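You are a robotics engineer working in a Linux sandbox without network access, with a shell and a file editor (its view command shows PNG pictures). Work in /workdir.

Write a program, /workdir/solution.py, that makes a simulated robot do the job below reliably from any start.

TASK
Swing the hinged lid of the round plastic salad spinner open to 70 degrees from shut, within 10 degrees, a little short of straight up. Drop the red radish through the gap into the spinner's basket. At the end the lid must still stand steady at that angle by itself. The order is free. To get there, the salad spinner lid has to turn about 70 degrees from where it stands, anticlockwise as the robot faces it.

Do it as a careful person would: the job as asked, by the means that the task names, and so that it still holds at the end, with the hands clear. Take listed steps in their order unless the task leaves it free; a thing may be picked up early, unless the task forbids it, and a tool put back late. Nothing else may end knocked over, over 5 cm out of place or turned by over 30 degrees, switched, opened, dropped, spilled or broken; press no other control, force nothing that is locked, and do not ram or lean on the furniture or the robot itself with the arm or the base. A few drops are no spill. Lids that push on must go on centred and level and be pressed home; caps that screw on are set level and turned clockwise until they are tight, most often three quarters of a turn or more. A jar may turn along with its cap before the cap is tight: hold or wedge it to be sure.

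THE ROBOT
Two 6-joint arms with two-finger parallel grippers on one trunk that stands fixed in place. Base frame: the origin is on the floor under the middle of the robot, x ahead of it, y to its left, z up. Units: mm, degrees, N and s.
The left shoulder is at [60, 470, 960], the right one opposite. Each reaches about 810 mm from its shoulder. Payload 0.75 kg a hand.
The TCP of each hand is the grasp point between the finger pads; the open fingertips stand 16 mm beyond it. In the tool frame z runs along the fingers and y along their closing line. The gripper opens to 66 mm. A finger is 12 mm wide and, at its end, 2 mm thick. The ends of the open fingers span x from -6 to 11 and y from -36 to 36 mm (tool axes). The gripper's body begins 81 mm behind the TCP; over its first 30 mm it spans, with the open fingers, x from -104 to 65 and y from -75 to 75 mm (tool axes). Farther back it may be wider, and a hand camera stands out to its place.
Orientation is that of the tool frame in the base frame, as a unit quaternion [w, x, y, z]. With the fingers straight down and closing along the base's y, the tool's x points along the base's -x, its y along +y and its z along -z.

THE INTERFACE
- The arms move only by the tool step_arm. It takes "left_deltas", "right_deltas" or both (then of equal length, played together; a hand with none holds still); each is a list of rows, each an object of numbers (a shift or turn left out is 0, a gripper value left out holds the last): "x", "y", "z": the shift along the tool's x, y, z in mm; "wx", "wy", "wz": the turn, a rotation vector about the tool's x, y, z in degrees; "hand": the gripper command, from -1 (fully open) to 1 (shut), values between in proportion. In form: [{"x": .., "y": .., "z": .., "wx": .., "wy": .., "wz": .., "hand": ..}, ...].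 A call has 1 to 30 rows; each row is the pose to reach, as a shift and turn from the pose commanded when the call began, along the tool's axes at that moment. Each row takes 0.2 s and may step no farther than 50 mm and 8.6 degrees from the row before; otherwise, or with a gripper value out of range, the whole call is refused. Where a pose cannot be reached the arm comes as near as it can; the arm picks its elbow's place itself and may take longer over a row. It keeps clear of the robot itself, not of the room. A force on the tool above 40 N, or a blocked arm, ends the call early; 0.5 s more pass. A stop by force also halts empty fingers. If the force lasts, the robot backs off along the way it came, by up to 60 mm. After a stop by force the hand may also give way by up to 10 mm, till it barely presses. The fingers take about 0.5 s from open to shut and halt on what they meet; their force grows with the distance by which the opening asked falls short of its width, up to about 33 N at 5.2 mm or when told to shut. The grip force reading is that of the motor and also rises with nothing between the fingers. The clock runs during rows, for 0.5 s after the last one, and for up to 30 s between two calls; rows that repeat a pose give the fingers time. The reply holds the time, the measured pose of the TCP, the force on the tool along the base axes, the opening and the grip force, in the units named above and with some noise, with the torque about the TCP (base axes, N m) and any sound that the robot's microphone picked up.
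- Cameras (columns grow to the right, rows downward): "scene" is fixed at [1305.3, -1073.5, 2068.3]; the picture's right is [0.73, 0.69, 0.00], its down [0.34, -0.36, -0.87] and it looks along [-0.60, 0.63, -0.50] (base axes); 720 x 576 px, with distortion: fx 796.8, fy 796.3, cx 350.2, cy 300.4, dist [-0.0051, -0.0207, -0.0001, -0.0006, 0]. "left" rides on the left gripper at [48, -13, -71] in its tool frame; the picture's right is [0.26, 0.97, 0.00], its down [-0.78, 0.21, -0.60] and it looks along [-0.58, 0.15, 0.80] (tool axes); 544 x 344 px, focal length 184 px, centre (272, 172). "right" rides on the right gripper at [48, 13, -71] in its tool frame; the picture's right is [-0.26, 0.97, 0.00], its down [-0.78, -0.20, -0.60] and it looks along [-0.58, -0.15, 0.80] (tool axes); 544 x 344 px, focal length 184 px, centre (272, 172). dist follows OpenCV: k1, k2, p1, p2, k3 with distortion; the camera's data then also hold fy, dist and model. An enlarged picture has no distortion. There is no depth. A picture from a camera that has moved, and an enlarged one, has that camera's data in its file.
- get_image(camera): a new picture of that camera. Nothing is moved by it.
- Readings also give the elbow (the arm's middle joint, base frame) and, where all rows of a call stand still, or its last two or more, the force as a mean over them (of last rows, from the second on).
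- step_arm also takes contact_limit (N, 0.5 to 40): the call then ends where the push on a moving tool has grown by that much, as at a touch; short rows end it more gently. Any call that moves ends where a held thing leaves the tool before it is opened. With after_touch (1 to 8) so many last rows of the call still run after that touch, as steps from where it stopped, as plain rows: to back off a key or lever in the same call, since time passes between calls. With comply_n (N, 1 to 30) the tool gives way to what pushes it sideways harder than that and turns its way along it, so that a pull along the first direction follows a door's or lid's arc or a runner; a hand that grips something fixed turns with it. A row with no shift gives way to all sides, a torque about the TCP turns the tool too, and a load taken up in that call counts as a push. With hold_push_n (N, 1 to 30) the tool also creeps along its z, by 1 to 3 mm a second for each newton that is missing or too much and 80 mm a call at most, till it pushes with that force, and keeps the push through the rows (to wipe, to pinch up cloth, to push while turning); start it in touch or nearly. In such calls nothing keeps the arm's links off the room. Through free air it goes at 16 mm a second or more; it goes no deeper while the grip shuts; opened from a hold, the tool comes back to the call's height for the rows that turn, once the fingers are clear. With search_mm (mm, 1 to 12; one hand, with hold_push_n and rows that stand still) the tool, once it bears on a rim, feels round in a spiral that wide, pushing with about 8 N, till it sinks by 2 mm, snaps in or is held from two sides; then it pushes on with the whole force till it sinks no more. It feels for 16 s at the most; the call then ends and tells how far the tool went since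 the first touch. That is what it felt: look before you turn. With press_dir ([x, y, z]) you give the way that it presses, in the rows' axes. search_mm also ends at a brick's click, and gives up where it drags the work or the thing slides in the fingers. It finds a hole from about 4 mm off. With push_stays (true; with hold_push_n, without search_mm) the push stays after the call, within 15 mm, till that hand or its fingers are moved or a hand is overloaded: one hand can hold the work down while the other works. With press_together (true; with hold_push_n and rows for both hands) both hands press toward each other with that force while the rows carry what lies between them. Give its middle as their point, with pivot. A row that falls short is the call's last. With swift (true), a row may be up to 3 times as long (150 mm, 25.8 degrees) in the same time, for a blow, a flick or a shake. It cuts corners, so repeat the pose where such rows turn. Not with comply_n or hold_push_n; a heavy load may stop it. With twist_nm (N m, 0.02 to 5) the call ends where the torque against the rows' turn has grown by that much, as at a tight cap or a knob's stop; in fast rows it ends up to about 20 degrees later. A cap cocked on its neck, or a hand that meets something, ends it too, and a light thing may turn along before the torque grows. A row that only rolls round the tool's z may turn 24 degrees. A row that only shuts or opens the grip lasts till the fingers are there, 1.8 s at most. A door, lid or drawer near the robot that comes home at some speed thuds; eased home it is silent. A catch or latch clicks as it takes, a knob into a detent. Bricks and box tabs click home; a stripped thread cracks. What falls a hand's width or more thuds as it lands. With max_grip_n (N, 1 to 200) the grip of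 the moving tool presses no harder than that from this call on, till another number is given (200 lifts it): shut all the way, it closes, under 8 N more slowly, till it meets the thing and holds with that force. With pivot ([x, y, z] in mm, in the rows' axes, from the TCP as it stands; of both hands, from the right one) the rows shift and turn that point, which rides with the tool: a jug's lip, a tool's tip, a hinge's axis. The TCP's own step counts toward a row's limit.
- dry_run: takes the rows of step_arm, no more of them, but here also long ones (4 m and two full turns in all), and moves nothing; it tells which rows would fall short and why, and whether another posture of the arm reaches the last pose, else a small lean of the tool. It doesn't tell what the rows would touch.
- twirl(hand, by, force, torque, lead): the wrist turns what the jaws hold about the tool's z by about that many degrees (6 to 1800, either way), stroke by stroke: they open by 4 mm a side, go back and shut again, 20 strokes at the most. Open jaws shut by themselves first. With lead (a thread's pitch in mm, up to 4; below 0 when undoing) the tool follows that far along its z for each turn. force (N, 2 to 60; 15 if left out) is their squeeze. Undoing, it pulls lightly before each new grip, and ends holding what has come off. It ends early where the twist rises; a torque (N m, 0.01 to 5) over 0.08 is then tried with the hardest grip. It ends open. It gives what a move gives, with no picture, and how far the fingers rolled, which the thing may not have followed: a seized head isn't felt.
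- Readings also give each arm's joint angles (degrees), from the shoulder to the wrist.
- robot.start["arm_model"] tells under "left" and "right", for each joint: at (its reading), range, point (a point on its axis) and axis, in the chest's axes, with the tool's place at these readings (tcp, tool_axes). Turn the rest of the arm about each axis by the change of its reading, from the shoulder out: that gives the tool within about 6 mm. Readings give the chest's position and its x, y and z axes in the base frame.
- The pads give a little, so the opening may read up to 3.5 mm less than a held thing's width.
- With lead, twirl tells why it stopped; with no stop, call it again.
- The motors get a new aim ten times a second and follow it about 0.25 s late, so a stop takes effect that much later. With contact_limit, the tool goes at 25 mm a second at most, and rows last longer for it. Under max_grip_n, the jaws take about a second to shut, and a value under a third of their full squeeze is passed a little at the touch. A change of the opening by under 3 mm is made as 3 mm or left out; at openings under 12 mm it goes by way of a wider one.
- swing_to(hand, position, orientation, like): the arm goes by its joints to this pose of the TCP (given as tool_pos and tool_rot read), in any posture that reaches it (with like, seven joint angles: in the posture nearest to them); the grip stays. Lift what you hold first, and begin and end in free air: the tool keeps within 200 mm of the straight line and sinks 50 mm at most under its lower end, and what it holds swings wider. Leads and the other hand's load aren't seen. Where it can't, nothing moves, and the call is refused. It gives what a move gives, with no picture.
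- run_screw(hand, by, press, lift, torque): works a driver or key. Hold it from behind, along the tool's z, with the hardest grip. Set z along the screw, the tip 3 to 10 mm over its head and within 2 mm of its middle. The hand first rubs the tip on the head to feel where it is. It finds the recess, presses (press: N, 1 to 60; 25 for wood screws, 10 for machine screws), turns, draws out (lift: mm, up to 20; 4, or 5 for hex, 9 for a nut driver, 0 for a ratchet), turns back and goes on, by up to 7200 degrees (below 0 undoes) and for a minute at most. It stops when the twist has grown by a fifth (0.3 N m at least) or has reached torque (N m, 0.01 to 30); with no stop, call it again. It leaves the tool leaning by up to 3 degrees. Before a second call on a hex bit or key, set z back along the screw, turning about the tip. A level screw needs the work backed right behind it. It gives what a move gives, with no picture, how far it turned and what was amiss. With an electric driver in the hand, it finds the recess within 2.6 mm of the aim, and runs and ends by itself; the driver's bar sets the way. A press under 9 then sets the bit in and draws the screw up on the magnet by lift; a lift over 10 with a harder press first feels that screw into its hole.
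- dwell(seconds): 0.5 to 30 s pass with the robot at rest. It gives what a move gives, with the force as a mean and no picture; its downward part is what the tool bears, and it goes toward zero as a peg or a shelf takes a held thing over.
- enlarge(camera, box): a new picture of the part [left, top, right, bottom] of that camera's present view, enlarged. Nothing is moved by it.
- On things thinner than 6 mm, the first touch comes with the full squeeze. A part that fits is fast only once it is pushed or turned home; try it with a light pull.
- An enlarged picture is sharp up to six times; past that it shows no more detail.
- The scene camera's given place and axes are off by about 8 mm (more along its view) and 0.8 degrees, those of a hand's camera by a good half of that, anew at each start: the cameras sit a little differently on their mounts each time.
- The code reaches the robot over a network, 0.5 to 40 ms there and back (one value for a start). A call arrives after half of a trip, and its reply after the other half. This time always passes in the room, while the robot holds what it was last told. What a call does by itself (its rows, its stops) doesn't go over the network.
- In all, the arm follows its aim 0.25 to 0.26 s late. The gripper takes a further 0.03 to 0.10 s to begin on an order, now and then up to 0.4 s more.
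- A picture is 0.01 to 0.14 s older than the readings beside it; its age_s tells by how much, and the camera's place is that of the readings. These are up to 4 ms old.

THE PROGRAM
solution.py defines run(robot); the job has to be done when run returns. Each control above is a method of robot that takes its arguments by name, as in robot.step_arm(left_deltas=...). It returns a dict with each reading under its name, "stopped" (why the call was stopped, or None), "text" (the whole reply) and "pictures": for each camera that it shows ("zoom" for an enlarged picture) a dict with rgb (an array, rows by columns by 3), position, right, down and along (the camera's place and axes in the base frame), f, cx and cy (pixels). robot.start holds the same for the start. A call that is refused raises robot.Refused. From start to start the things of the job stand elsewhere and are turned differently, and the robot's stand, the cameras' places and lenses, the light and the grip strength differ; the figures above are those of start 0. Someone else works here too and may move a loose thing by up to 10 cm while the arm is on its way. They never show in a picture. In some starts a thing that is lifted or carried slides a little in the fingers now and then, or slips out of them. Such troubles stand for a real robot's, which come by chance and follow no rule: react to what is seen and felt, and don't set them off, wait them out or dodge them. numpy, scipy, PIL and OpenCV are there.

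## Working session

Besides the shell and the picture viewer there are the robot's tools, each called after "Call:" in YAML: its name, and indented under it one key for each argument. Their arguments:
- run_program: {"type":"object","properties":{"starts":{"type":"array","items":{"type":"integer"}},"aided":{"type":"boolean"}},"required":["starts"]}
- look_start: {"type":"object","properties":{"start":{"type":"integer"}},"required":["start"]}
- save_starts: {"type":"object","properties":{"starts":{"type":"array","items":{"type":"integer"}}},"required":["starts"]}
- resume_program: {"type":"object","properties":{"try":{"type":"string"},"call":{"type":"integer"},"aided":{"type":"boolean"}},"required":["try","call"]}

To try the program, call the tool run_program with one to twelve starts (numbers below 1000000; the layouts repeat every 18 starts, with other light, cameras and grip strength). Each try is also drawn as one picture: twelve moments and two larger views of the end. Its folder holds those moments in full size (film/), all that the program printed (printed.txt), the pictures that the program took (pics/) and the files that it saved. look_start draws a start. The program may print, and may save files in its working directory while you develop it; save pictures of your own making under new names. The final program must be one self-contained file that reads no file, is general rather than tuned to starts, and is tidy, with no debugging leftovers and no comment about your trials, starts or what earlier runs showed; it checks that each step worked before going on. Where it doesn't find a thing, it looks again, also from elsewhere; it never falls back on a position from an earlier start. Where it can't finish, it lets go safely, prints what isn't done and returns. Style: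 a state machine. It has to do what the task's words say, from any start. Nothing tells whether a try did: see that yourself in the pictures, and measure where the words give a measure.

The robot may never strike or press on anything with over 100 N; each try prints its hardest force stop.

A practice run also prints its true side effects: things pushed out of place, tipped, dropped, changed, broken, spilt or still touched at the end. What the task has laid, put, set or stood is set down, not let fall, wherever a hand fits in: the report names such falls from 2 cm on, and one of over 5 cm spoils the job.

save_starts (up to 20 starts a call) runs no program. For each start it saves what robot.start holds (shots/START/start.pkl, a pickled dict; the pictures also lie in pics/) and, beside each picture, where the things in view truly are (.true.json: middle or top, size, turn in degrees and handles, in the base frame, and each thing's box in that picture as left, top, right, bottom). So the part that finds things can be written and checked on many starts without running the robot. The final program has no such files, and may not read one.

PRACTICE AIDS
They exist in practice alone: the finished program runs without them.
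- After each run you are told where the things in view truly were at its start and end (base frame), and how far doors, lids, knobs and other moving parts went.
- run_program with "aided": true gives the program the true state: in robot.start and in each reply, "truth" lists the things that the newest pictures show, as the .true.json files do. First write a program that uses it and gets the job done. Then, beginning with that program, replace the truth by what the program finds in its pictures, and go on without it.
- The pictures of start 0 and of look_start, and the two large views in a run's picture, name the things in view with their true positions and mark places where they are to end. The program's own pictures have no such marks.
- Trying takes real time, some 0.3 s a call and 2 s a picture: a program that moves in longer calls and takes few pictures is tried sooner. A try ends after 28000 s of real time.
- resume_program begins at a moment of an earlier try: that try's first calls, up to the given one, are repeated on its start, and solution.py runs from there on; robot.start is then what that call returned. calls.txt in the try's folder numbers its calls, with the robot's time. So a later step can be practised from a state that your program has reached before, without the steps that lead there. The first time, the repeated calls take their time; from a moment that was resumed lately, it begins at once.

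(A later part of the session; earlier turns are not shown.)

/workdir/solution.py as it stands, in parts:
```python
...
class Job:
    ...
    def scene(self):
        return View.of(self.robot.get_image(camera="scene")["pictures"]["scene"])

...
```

View /tmp/m116.png

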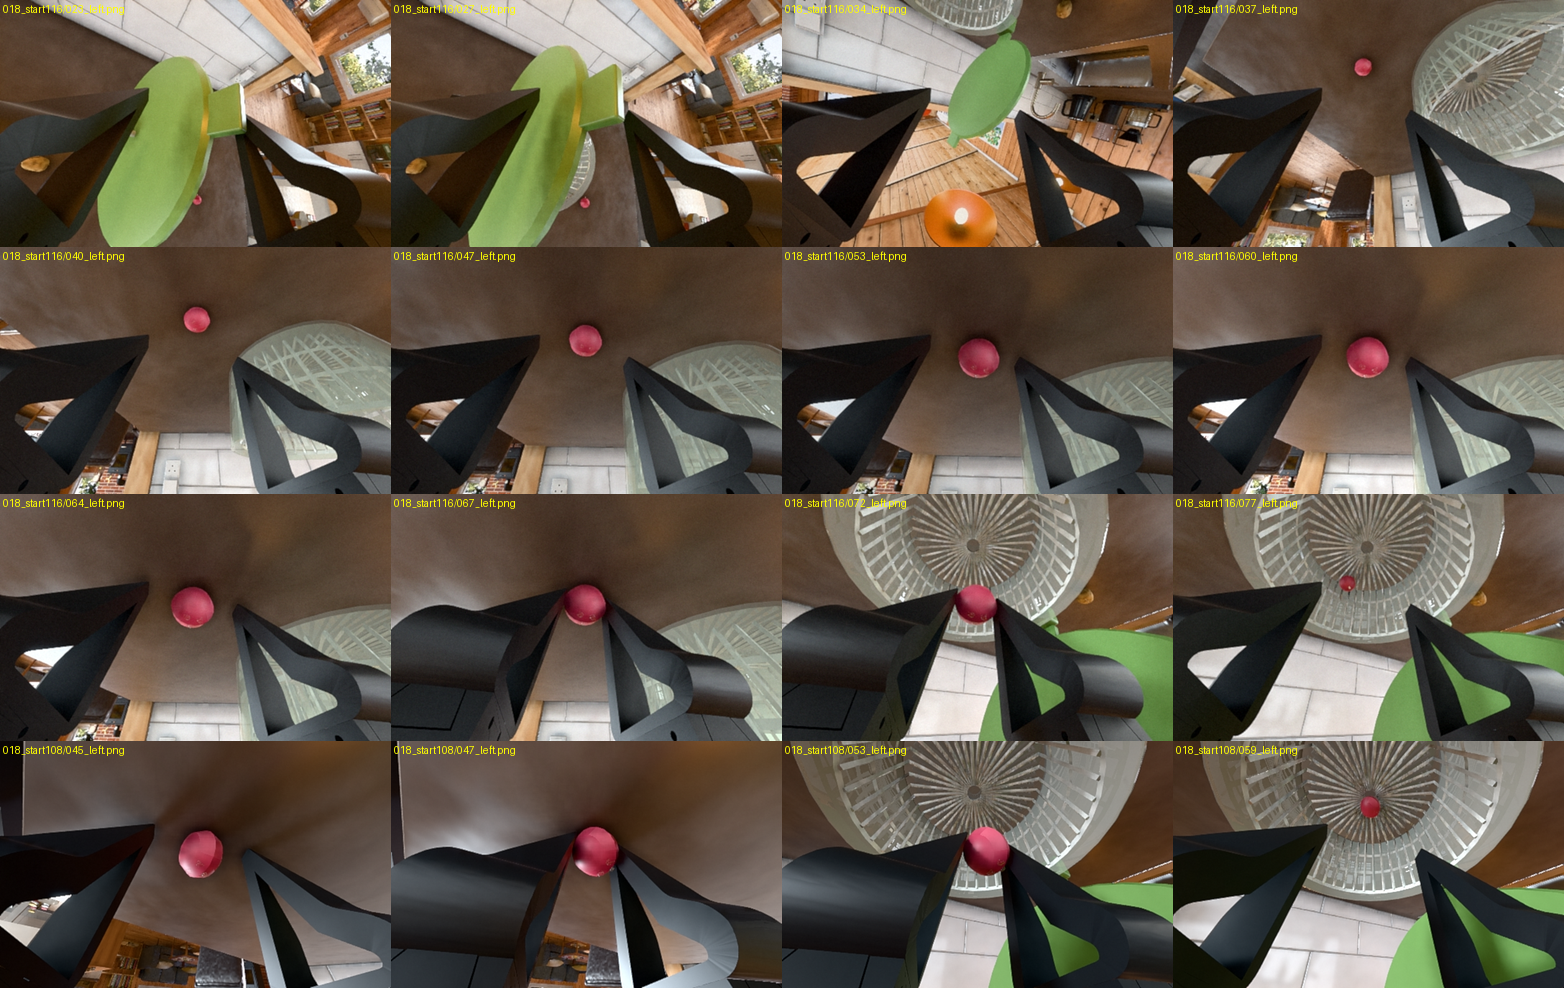

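Call:
run_program:
  starts: [117,118,119,120,121,122,123,124,125]

```text
start 117: the program ran to its end; ended at 130 s after 70 calls; force stops 0; side effects: none; picture: runs/019_start117/film.png
truly, at the start (base frame, mm): salad spinner lid middle [530.0, 150.0, 1039.0], turned to -0.0 degrees (shut 0.0, open 100.0); radish middle [363.0, -33.0, 924.0], turned -162.0 degrees; spinner basket top [530.0, 150.0, 924.0], turned 0.0 degrees; walnut middle [400.0, 451.0, 925.0], turned -90.0 degrees; salad spinner crank middle [579.0, 150.0, 1082.0], turned to 0.0 degrees (shut 0.0, open 360.0); salad spinner middle [530.0, 161.0, 970.0], turned 0.0 degrees; spinner basket middle [530.0, 150.0, 953.0], turned to 0.0 degrees (shut 0.0, open 360.0)
truly, at the end (base frame, mm): salad spinner lid middle [530.0, 244.0, 1159.0], turned to 73.8 degrees (shut 0.0, open 100.0); radish middle [542.0, 132.0, 937.0], turned 118.0 degrees; spinner basket top [530.0, 150.0, 924.0], turned 0.0 degrees; walnut middle [400.0, 451.0, 925.0], turned -90.0 degrees; salad spinner crank middle [556.0, 297.0, 1131.0], turned to -57.7 degrees (shut 0.0, open 360.0); salad spinner middle [530.0, 162.0, 970.0], turned 0.0 degrees; spinner basket middle [530.0, 150.0, 953.0], turned to 0.0 degrees (shut 0.0, open 360.0)
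truly, parts that move: salad spinner lid turns from 0 (shut) to 100 (open) degrees: -0 at the start, -0 to 73.8 on the way, 73.8 at the end; salad spinner crank turns from 0 (shut) to 360 (open) degrees: 0 at the start, -57.7 to 0 on the way, -57.7 at the end; spinner basket turns from 0 (shut) to 360 (open) degrees: 0 at the start, 0 to 0 on the way, 0 at the end; dining lamp switch turns from 0 (shut) to 12 (open) degrees: 12 at the start, 12 to 12 on the way, 12 at the end; peninsula outer top drawer slides from 0 (shut) to 420 (open) mm: 0 at the start, 0 to 0 on the way, 0 at the end; peninsula outer second drawer slides from 0 (shut) to 420 (open) mm: 0 at the start, 0 to 0 on the way, 0 at the end
Done: the lid stands at 73 degrees and the radish lies in the basket.

start 118: the program ran to its end; ended at 155 s after 78 calls; force stops 0; side effects: none; picture: runs/019_start118/film.png
truly, at the start (base frame, mm): salad spinner lid middle [530.0, 100.0, 1039.0], turned to -0.0 degrees (shut 0.0, open 100.0); radish middle [414.0, -149.0, 924.0], turned -84.0 degrees; spinner basket top [530.0, 100.0, 924.0], turned 0.0 degrees; walnut middle [519.0, 350.0, 925.0], turned -90.0 degrees
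truly, at the end (base frame, mm): salad spinner lid middle [530.0, 193.0, 1159.0], turned to 73.4 degrees (shut 0.0, open 100.0); radish middle [541.0, 101.0, 937.0], turned -93.0 degrees; walnut middle [519.0, 350.0, 925.0], turned -90.0 degrees
truly, parts that move: salad spinner lid turns from 0 (shut) to 100 (open) degrees: -0 at the start, -0 to 73.5 on the way, 73.4 at the end; salad spinner crank turns from 0 (shut) to 360 (open) degrees: 0 at the start, -57.5 to 0 on the way, -57.5 at the end; spinner basket turns from 0 (shut) to 360 (open) degrees: 0 at the start, 0 to 0 on the way, -0 at the end; peninsula outer top drawer slides from 0 (shut) to 420 (open) mm: 0 at the start, 0 to 0 on the way, 0 at the end; dining lamp switch turns from 0 (shut) to 12 (open) degrees: 12 at the start, 12 to 12 on the way, 12 at the end; spinner basket turns from 0 (shut) to 360 (open) degrees: -0 at the start, -0 to -0 on the way, -0 at the end
Done: the lid stands at 73 degrees and the radish lies in the basket.

start 119: the program ran to its end; ended at 152 s after 77 calls; force stops 0; side effects: none; picture: runs/019_start119/film.png
truly, at the start (base frame, mm): salad spinner lid middle [530.0, 150.0, 1039.0], turned to -0.0 degrees (shut 0.0, open 100.0); radish middle [347.0, -225.0, 924.0], turned -59.0 degrees; spinner basket top [530.0, 150.0, 924.0], turned 0.0 degrees; walnut middle [400.0, 362.0, 925.0], turned -90.0 degrees; salad spinner crank middle [579.0, 150.0, 1082.0], turned to 0.0 degrees (shut 0.0, open 360.0); salad spinner middle [530.0, 161.0, 970.0], turned 0.0 degrees; spinner basket middle [530.0, 150.0, 953.0], turned to 0.0 degrees (shut 0.0, open 360.0)
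truly, at the end (base frame, mm): salad spinner lid middle [530.0, 244.0, 1159.0], turned to 73.2 degrees (shut 0.0, open 100.0); radish middle [567.0, 164.0, 937.0], turned -113.0 degrees; salad spinner crank middle [557.0, 296.0, 1131.0], turned to -57.7 degrees (shut 0.0, open 360.0); salad spinner middle [530.0, 162.0, 970.0], turned 0.0 degrees; spinner basket middle [529.0, 151.0, 953.0], turned to 0.0 degrees (shut 0.0, open 360.0)
truly, parts that move: salad spinner lid turns from 0 (shut) to 100 (open) degrees: -0 at the start, -0 to 73.3 on the way, 73.2 at the end; salad spinner crank turns from 0 (shut) to 360 (open) degrees: 0 at the start, -57.7 to 0 on the way, -57.7 at the end; spinner basket turns from 0 (shut) to 360 (open) degrees: 0 at the start, 0 to 0 on the way, 0 at the end; spinner basket turns from 0 (shut) to 360 (open) degrees: 0 at the start, 0 to 0 on the way, 0 at the end; peninsula outer top drawer slides from 0 (shut) to 420 (open) mm: 0 at the start, 0 to 0 on the way, 0 at the end; dining lamp switch turns from 0 (shut) to 12 (open) degrees: 12 at the start, 12 to 12 on the way, 12 at the end; peninsula outer second drawer slides from 0 (shut) to 420 (open) mm: 0 at the start, 0 to 0 on the way, 0 at the end; spinner basket turns from 0 (shut) to 360 (open) degrees: 0 at the start, 0 to 0 on the way, 0 at the end
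Done: the lid stands at 73 degrees and the radish lies in the basket.

start 120: the program ran to its end; ended at 116 s after 55 calls; force stops 0; side effects: none; picture: runs/019_start120/film.png
truly, at the start (base frame, mm): salad spinner lid middle [530.0, 200.0, 1039.0], turned to -0.0 degrees (shut 0.0, open 100.0); radish middle [456.0, -22.0, 924.0], turned -68.0 degrees; walnut middle [339.0, 450.0, 925.0], turned -90.0 degrees; salad spinner crank middle [579.0, 200.0, 1082.0], turned to 0.0 degrees (shut 0.0, open 360.0); salad spinner middle [530.0, 211.0, 970.0], turned 0.0 degrees; spinner basket middle [530.0, 200.0, 953.0], turned to 0.0 degrees (shut 0.0, open 360.0)
truly, at the end (base frame, mm): salad spinner lid middle [530.0, 293.0, 1158.0], turned to 72.4 degrees (shut 0.0, open 100.0); radish middle [544.0, 206.0, 937.0], turned 19.0 degrees; walnut middle [339.0, 450.0, 925.0], turned -90.0 degrees; salad spinner middle [529.0, 213.0, 970.0], turned -1.0 degrees; spinner basket middle [529.0, 201.0, 953.0], turned to 0.1 degrees (shut 0.0, open 360.0)
truly, parts that move: salad spinner lid turns from 0 (shut) to 100 (open) degrees: -0 at the start, -0 to 72.6 on the way, 72.4 at the end; salad spinner crank turns from 0 (shut) to 360 (open) degrees: 0 at the start, -57.3 to 0 on the way, -57.3 at the end; spinner basket turns from 0 (shut) to 360 (open) degrees: 0 at the start, 0 to 0.1 on the way, 0.1 at the end; dining lamp switch turns from 0 (shut) to 12 (open) degrees: 12 at the start, 12 to 12 on the way, 12 at the end; peninsula outer second drawer slides from 0 (shut) to 420 (open) mm: 0 at the start, 0 to 0 on the way, 0 at the end; spinner basket turns from 0 (shut) to 360 (open) degrees: 0.1 at the start, 0.1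 to 0.1 on the way, 0.1 at the end
Done: the lid stands at 72 degrees and the radish lies in the basket.

start 121: the program ran to its end; ended at 116 s after 57 calls; force stops 0; side effects: none; picture: runs/019_start121/film.png
truly, at the start (base frame, mm): salad spinner lid middle [530.0, 150.0, 1039.0], turned to -0.0 degrees (shut 0.0, open 100.0); radish middle [370.0, 41.0, 924.0], turned 144.0 degrees; walnut middle [266.0, 400.0, 925.0], turned -90.0 degrees; salad spinner crank middle [579.0, 150.0, 1082.0], turned to 0.0 degrees (shut 0.0, open 360.0); salad spinner middle [530.0, 161.0, 970.0], turned 0.0 degrees; spinner basket middle [530.0, 150.0, 953.0], turned to 0.0 degrees (shut 0.0, open 360.0)
truly, at the end (base frame, mm): salad spinner lid middle [530.0, 244.0, 1159.0], turned to 73.6 degrees (shut 0.0, open 100.0); radish middle [536.0, 151.0, 937.0], turned 169.0 degrees; spinner basket top [530.0, 150.0, 924.0], turned 0.0 degrees; salad spinner crank middle [556.0, 297.0, 1131.0], turned to -57.7 degrees (shut 0.0, open 360.0); salad spinner middle [530.0, 162.0, 970.0], turned 0.0 degrees; spinner basket middle [530.0, 150.0, 953.0], turned to -0.0 degrees (shut 0.0, open 360.0)
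truly, parts that move: salad spinner lid turns from 0 (shut) to 100 (open) degrees: -0 at the start, -0 to 73.7 on the way, 73.6 at the end; salad spinner crank turns from 0 (shut) to 360 (open) degrees: 0 at the start, -57.7 to 0 on the way, -57.7 at the end; spinner basket turns from 0 (shut) to 360 (open) degrees: 0 at the start, 0 to 0 on the way, -0 at the end; peninsula outer top drawer slides from 0 (shut) to 420 (open) mm: 0 at the start, 0 to 0 on the way, 0 at the end; spinner basket turns from 0 (shut) to 360 (open) degrees: -0 at the start, -0 to -0 on the way, -0 at the end; peninsula outer second drawer slides from 0 (shut) to 420 (open) mm: 0 at the start, 0 to 0 on the way, 0 at the end
Done: the lid stands at 74 degrees and the radish lies in the basket.

start 122: the program ran to its end; ended at 164 s after 89 calls; force stops 0; side effects: none; picture: runs/019_start122/film.png
truly, at the start (base frame, mm): salad spinner lid middle [530.0, 150.0, 1039.0], turned to -0.0 degrees (shut 0.0, open 100.0); radish middle [394.0, -85.0, 924.0], turned -2.0 degrees; walnut middle [400.0, 367.0, 925.0], turned -90.0 degrees; salad spinner crank middle [579.0, 150.0, 1082.0], turned to 0.0 degrees (shut 0.0, open 360.0); salad spinner middle [530.0, 161.0, 970.0], turned 0.0 degrees; spinner basket middle [530.0, 150.0, 953.0], turned to 0.0 degrees (shut 0.0, open 360.0)
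truly, at the end (base frame, mm): salad spinner lid middle [530.0, 246.0, 1159.0], turned to 73.6 degrees (shut 0.0, open 100.0); radish middle [570.0, 154.0, 937.0], turned 175.0 degrees; spinner basket top [528.0, 153.0, 924.0], turned -2.0 degrees; walnut middle [400.0, 367.0, 925.0], turned -90.0 degrees; salad spinner crank middle [558.0, 299.0, 1131.0], turned to -57.8 degrees (shut 0.0, open 360.0); salad spinner middle [529.0, 164.0, 970.0], turned -1.0 degrees; spinner basket middle [528.0, 153.0, 953.0], turned to 0.6 degrees (shut 0.0, open 360.0)
truly, parts that move: salad spinner lid turns from 0 (shut) to 100 (open) degrees: -0 at the start, -0 to 73.7 on the way, 73.6 at the end; salad spinner crank turns from 0 (shut) to 360 (open) degrees: 0 at the start, -57.8 to 0 on the way, -57.8 at the end; spinner basket turns from 0 (shut) to 360 (open) degrees: 0 at the start, 0 to 0.2 on the way, 0.2 at the end; peninsula outer top drawer slides from 0 (shut) to 420 (open) mm: 0 at the start, 0 to 0 on the way, 0 at the end; dining lamp switch turns from 0 (shut) to 12 (open) degrees: 12 at the start, 12 to 12 on the way, 12 at the end; peninsula inner top drawer slides from 0 (shut) to 420 (open) mm: 0 at the start, 0 to 0 on the way, 0 at the end; spinner basket turns from 0 (shut) to 360 (open) degrees: 0.2 at the start, -0.4 to 0.6 on the way, 0.6 at the end; peninsula outer second drawer slides from 0 (shut) to 420 (open) mm: 0 at the start, 0 to 0 on the way, 0 at the end
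Done: the lid stands at 74 degrees and the radish lies in the basket.

start 123: the program ran to its end; ended at 117 s after 54 calls; force stops 0; side effects: none; picture: runs/019_start123/film.png
truly, at the start (base frame, mm): salad spinner lid middle [580.0, 200.0, 1039.0], turned to -0.0 degrees (shut 0.0, open 100.0); radish middle [359.0, 116.0, 924.0], turned -83.0 degrees; walnut middle [368.0, 450.0, 925.0], turned -90.0 degrees; salad spinner crank middle [629.0, 200.0, 1082.0], turned to 0.0 degrees (shut 0.0, open 360.0); salad spinner middle [580.0, 211.0, 970.0], turned 0.0 degrees; spinner basket middle [580.0, 200.0, 953.0], turned to 0.0 degrees (shut 0.0, open 360.0)
truly, at the end (base frame, mm): salad spinner lid middle [580.0, 294.0, 1159.0], turned to 73.4 degrees (shut 0.0, open 100.0); radish middle [625.0, 186.0, 937.0], turned 33.0 degrees; walnut middle [368.0, 450.0, 925.0], turned -90.0 degrees; salad spinner middle [580.0, 212.0, 970.0], turned 0.0 degrees; spinner basket middle [580.0, 200.0, 953.0], turned to -0.0 degrees (shut 0.0, open 360.0)
truly, parts that move: salad spinner lid turns from 0 (shut) to 100 (open) degrees: -0 at the start, -0 to 73.5 on the way, 73.4 at the end; salad spinner crank turns from 0 (shut) to 360 (open) degrees: 0 at the start, -57.5 to 0 on the way, -57.5 at the end; spinner basket turns from 0 (shut) to 360 (open) degrees: 0 at the start, 0 to 0 on the way, -0 at the end; peninsula outer top drawer slides from 0 (shut) to 420 (open) mm: 0 at the start, 0 to 0 on the way, 0 at the end; spinner basket turns from 0 (shut) to 360 (open) degrees: 0 at the start, 0 to 0 on the way, -0 at the end; dining lamp switch turns from 0 (shut) to 12 (open) degrees: 12 at the start, 12 to 12 on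 the way, 12 at the end; peninsula inner top drawer slides from 0 (shut) to 420 (open) mm: 0 at the start, 0 to 0 on the way, 0 at the end; peninsula outer second drawer slides from 0 (shut) to 420 (open) mm: 0 at the start, 0 to 0 on the way, 0 at the end
Done: the lid stands at 73 degrees and the radish lies in the basket.

start 124: the program ran to its end; ended at 154 s after 77 calls; force stops 0; side effects: none; picture: runs/019_start124/film.png
truly, at the start (base frame, mm): salad spinner lid middle [530.0, 100.0, 1039.0], turned to -0.0 degrees (shut 0.0, open 100.0); radish middle [461.0, -188.0, 924.0], turned -20.0 degrees; walnut middle [332.0, 350.0, 925.0], turned -90.0 degrees
truly, at the end (base frame, mm): salad spinner lid middle [530.0, 194.0, 1159.0], turned to 73.3 degrees (shut 0.0, open 100.0); radish middle [575.0, 101.0, 937.0], turned 108.0 degrees; spinner basket top [529.0, 101.0, 924.0], turned -1.0 degrees; walnut middle [332.0, 350.0, 925.0], turned -90.0 degrees; salad spinner crank middle [557.0, 247.0, 1131.0], turned to -57.5 degrees (shut 0.0, open 360.0)
truly, parts that move: salad spinner lid turns from 0 (shut) to 100 (open) degrees: -0 at the start, -0 to 73.4 on the way, 73.3 at the end; salad spinner crank turns from 0 (shut) to 360 (open) degrees: 0 at the start, -57.5 to 0 on the way, -57.5 at the end; spinner basket turns from 0 (shut) to 360 (open) degrees: 0 at the start, 0 to 0 on the way, 0 at the end; peninsula outer top drawer slides from 0 (shut) to 420 (open) mm: 0 at the start, 0 to 0 on the way, 0 at the end; spinner basket turns from 0 (shut) to 360 (open) degrees: 0 at the start, 0 to 0 on the way, 0 at the end; spinner basket turns from 0 (shut) to 360 (open) degrees: -0 at the start, -0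 to -0 on the way, -0 at the end; dining lamp switch turns from 0 (shut) to 12 (open) degrees: 12 at the start, 12 to 12 on the way, 12 at the end; spinner basket turns from 0 (shut) to 360 (open) degrees: 0 at the start, 0 to 0 on the way, 0 at the end
Done: the lid stands at 74 degrees and the radish lies in the basket.

start 125: the program ran to its end; ended at 123 s after 59 calls; force stops 0; side effects: none; picture: runs/019_start125/film.png
truly, at the start (base frame, mm): salad spinner lid middle [530.0, 150.0, 1039.0], turned to -0.0 degrees (shut 0.0, open 100.0); radish middle [340.0, 62.0, 924.0], turned -155.0 degrees; spinner basket top [530.0, 150.0, 924.0], turned 0.0 degrees; walnut middle [400.0, 478.0, 925.0], turned -90.0 degrees; salad spinner crank middle [579.0, 150.0, 1082.0], turned to 0.0 degrees (shut 0.0, open 360.0); salad spinner middle [530.0, 161.0, 970.0], turned 0.0 degrees; spinner basket middle [530.0, 150.0, 953.0], turned to 0.0 degrees (shut 0.0, open 360.0)
truly, at the end (base frame, mm): salad spinner lid middle [530.0, 246.0, 1159.0], turned to 74.2 degrees (shut 0.0, open 100.0); radish middle [556.0, 137.0, 937.0], turned -47.0 degrees; spinner basket top [529.0, 150.0, 924.0], turned 0.0 degrees; walnut middle [400.0, 478.0, 925.0], turned -90.0 degrees; salad spinner crank middle [557.0, 298.0, 1130.0], turned to -57.8 degrees (shut 0.0, open 360.0); salad spinner middle [530.0, 162.0, 970.0], turned 0.0 degrees; spinner basket middle [529.0, 150.0, 953.0], turned to -0.5 degrees (shut 0.0, open 360.0)
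truly, parts that move: salad spinner lid turns from 0 (shut) to 100 (open) degrees: -0 at the start, -0 to 74.3 on the way, 74.2 at the end; salad spinner crank turns from 0 (shut) to 360 (open) degrees: 0 at the start, -57.8 to 0 on the way, -57.8 at the end; spinner basket turns from 0 (shut) to 360 (open) degrees: 0 at the start, 0 to 0 on the way, 0 at the end; peninsula outer top drawer slides from 0 (shut) to 420 (open) mm: 0 at the start, 0 to 0 on the way, 0 at the end; dining lamp switch turns from 0 (shut) to 12 (open) degrees: 12 at the start, 12 to 12 on the way, 12 at the end; peninsula inner top drawer slides from 0 (shut) to 420 (open) mm: 0 at the start, 0 to 0 on the way, 0 at the end; spinner basket turns from 0 (shut) to 360 (open) degrees: 0 at the start, -0.5 to 0 on the way, -0.5 at the end; peninsula outer second drawer slides from 0 (shut) to 420 (open) mm: 0 at the start, 0 to 0 on the way, 0 at the end
Done: the lid stands at 74 degrees and the radish lies in the basket.
```

```bash
cd /workdir/runs; ls 019_start117/film | tr '\n' ' '; python3 - <<'EOF'
from PIL import Image, ImageDraw
import glob
ds=sorted(glob.glob('/workdir/runs/01[89]_start*'))
W=Image.new('RGB',(6*310,3*248))
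for k,d in enumerate(ds):
    im=Image.open(d+'/film.png').convert('RGB').crop((70,600,570,1000)).resize((310,248),Image.LANCZOS)
    ImageDraw.Draw(im).text((3,3),d[-8:],fill=(0,255,255)); W.paste(im,(310*(k%6),248*(k//6)))
W.save('/tmp/end.png')
W=Image.new('RGB',(11*170,8*108))
for r,s in enumerate(('018_start110','018_start114','019_start117','019_start122')):
    fs=sorted(f for f in glob.glob(f'/workdir/runs/{s}/pics/*.png') if 'scene' not in f)
    sc=sorted(glob.glob(f'/workdir/runs/{s}/pics/*scene.png'))
    fs=[f for f in fs if f.split('/')[-1]>sc[4].split('/')[-1]][:22]
    for k,f in enumerate(fs):
        im=Image.open(f).convert('RGB').crop((120,30,420,220)).resize((170,108),Image.LANCZOS)
        ImageDraw.Draw(im).text((2,2),s[-3:]+' '+f.split('/')[-1][:5],fill=(0,255,255)); W.paste(im,(170*(k%11),108*(2*r+k//11)))
W.save('/tmp/long.png')
EOF
cat 01[89]_start*/printed.txt | sort | uniq -c; md5sum /workdir/solution.py 019_start125/solution.py
```

```text
00_0s.png 01_5s.png 02_20s.png 03_42s.png 04_56s.png 05_59s.png 06_70s.png 07_80s.png 08_90s.png 09_115s.png 10_125s.png 11_130s.png       3 Done: the lid stands at 72 degrees and the radish lies in the basket.
      7 Done: the lid stands at 73 degrees and the radish lies in the basket.
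      8 Done: the lid stands at 74 degrees and the radish lies in the basket.
bc05a9bf35a327b80d63cf7d35e9457f  /workdir/solution.py
bc05a9bf35a327b80d63cf7d35e9457f  019_start125/solution.py
```

View /tmp/end.png

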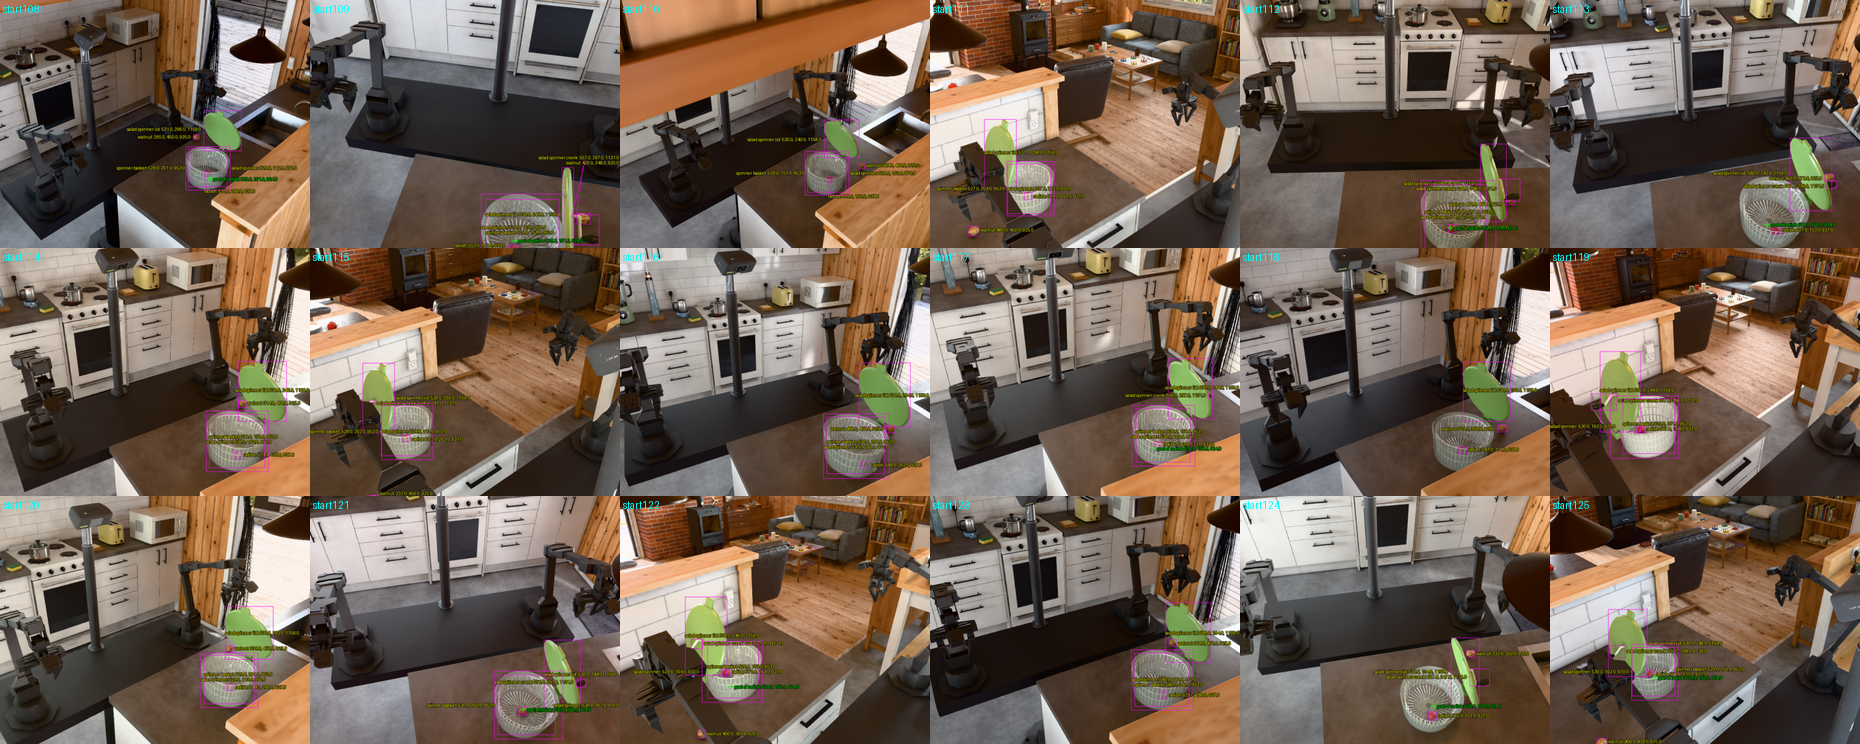

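View /tmp/long.png

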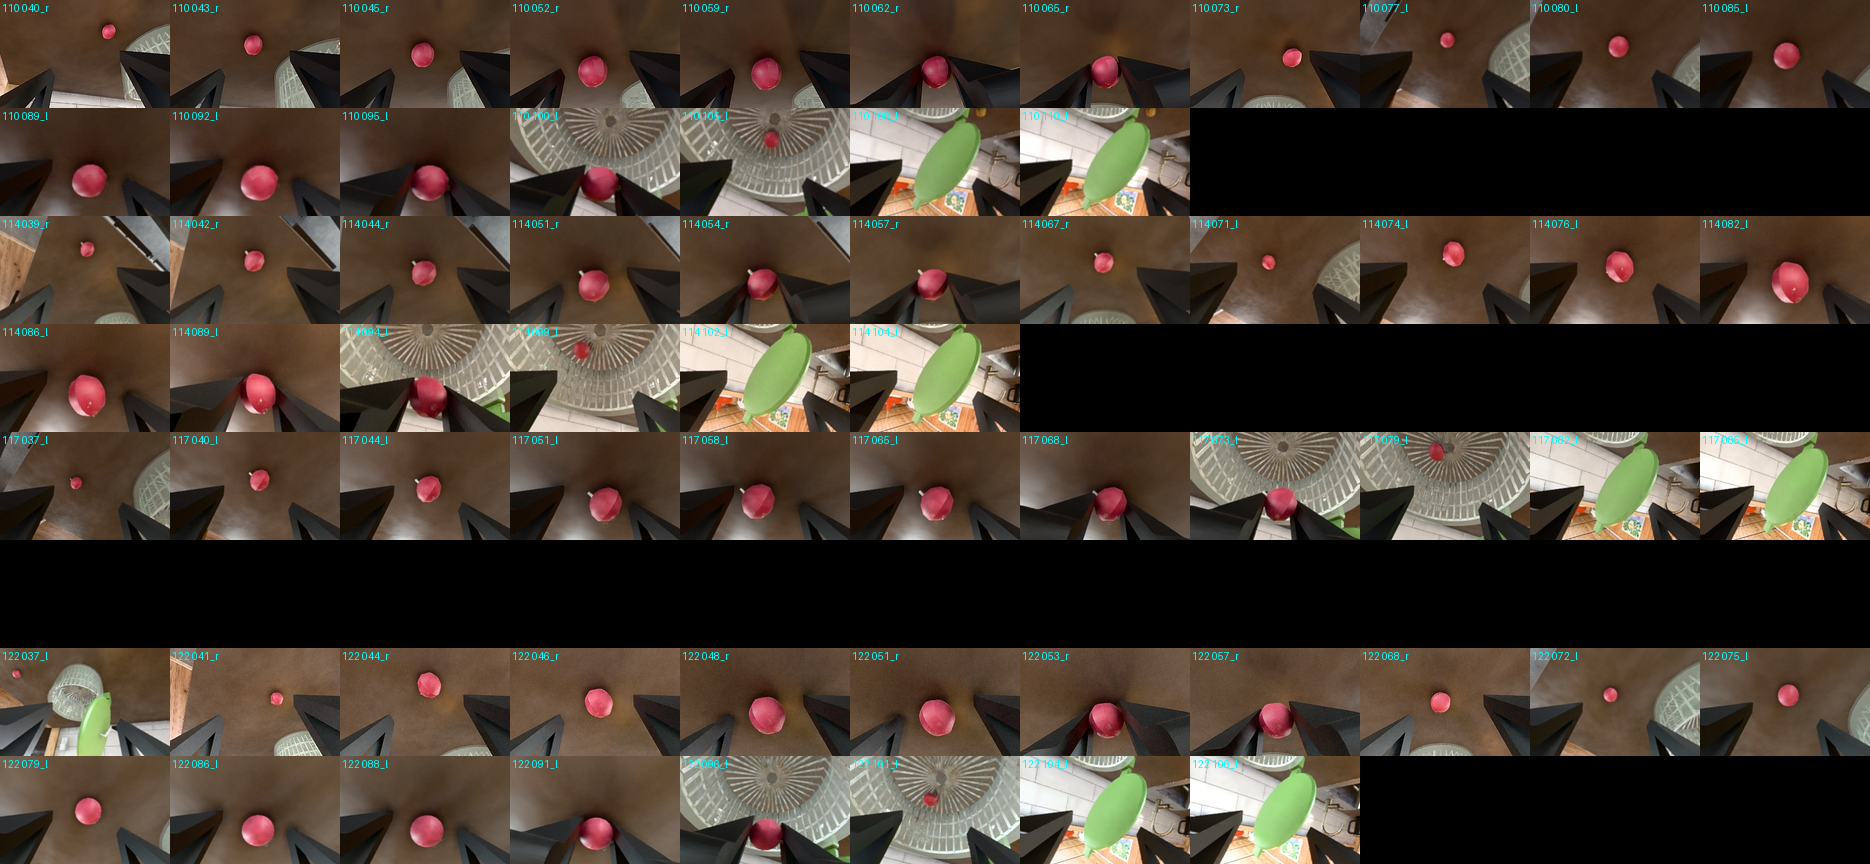

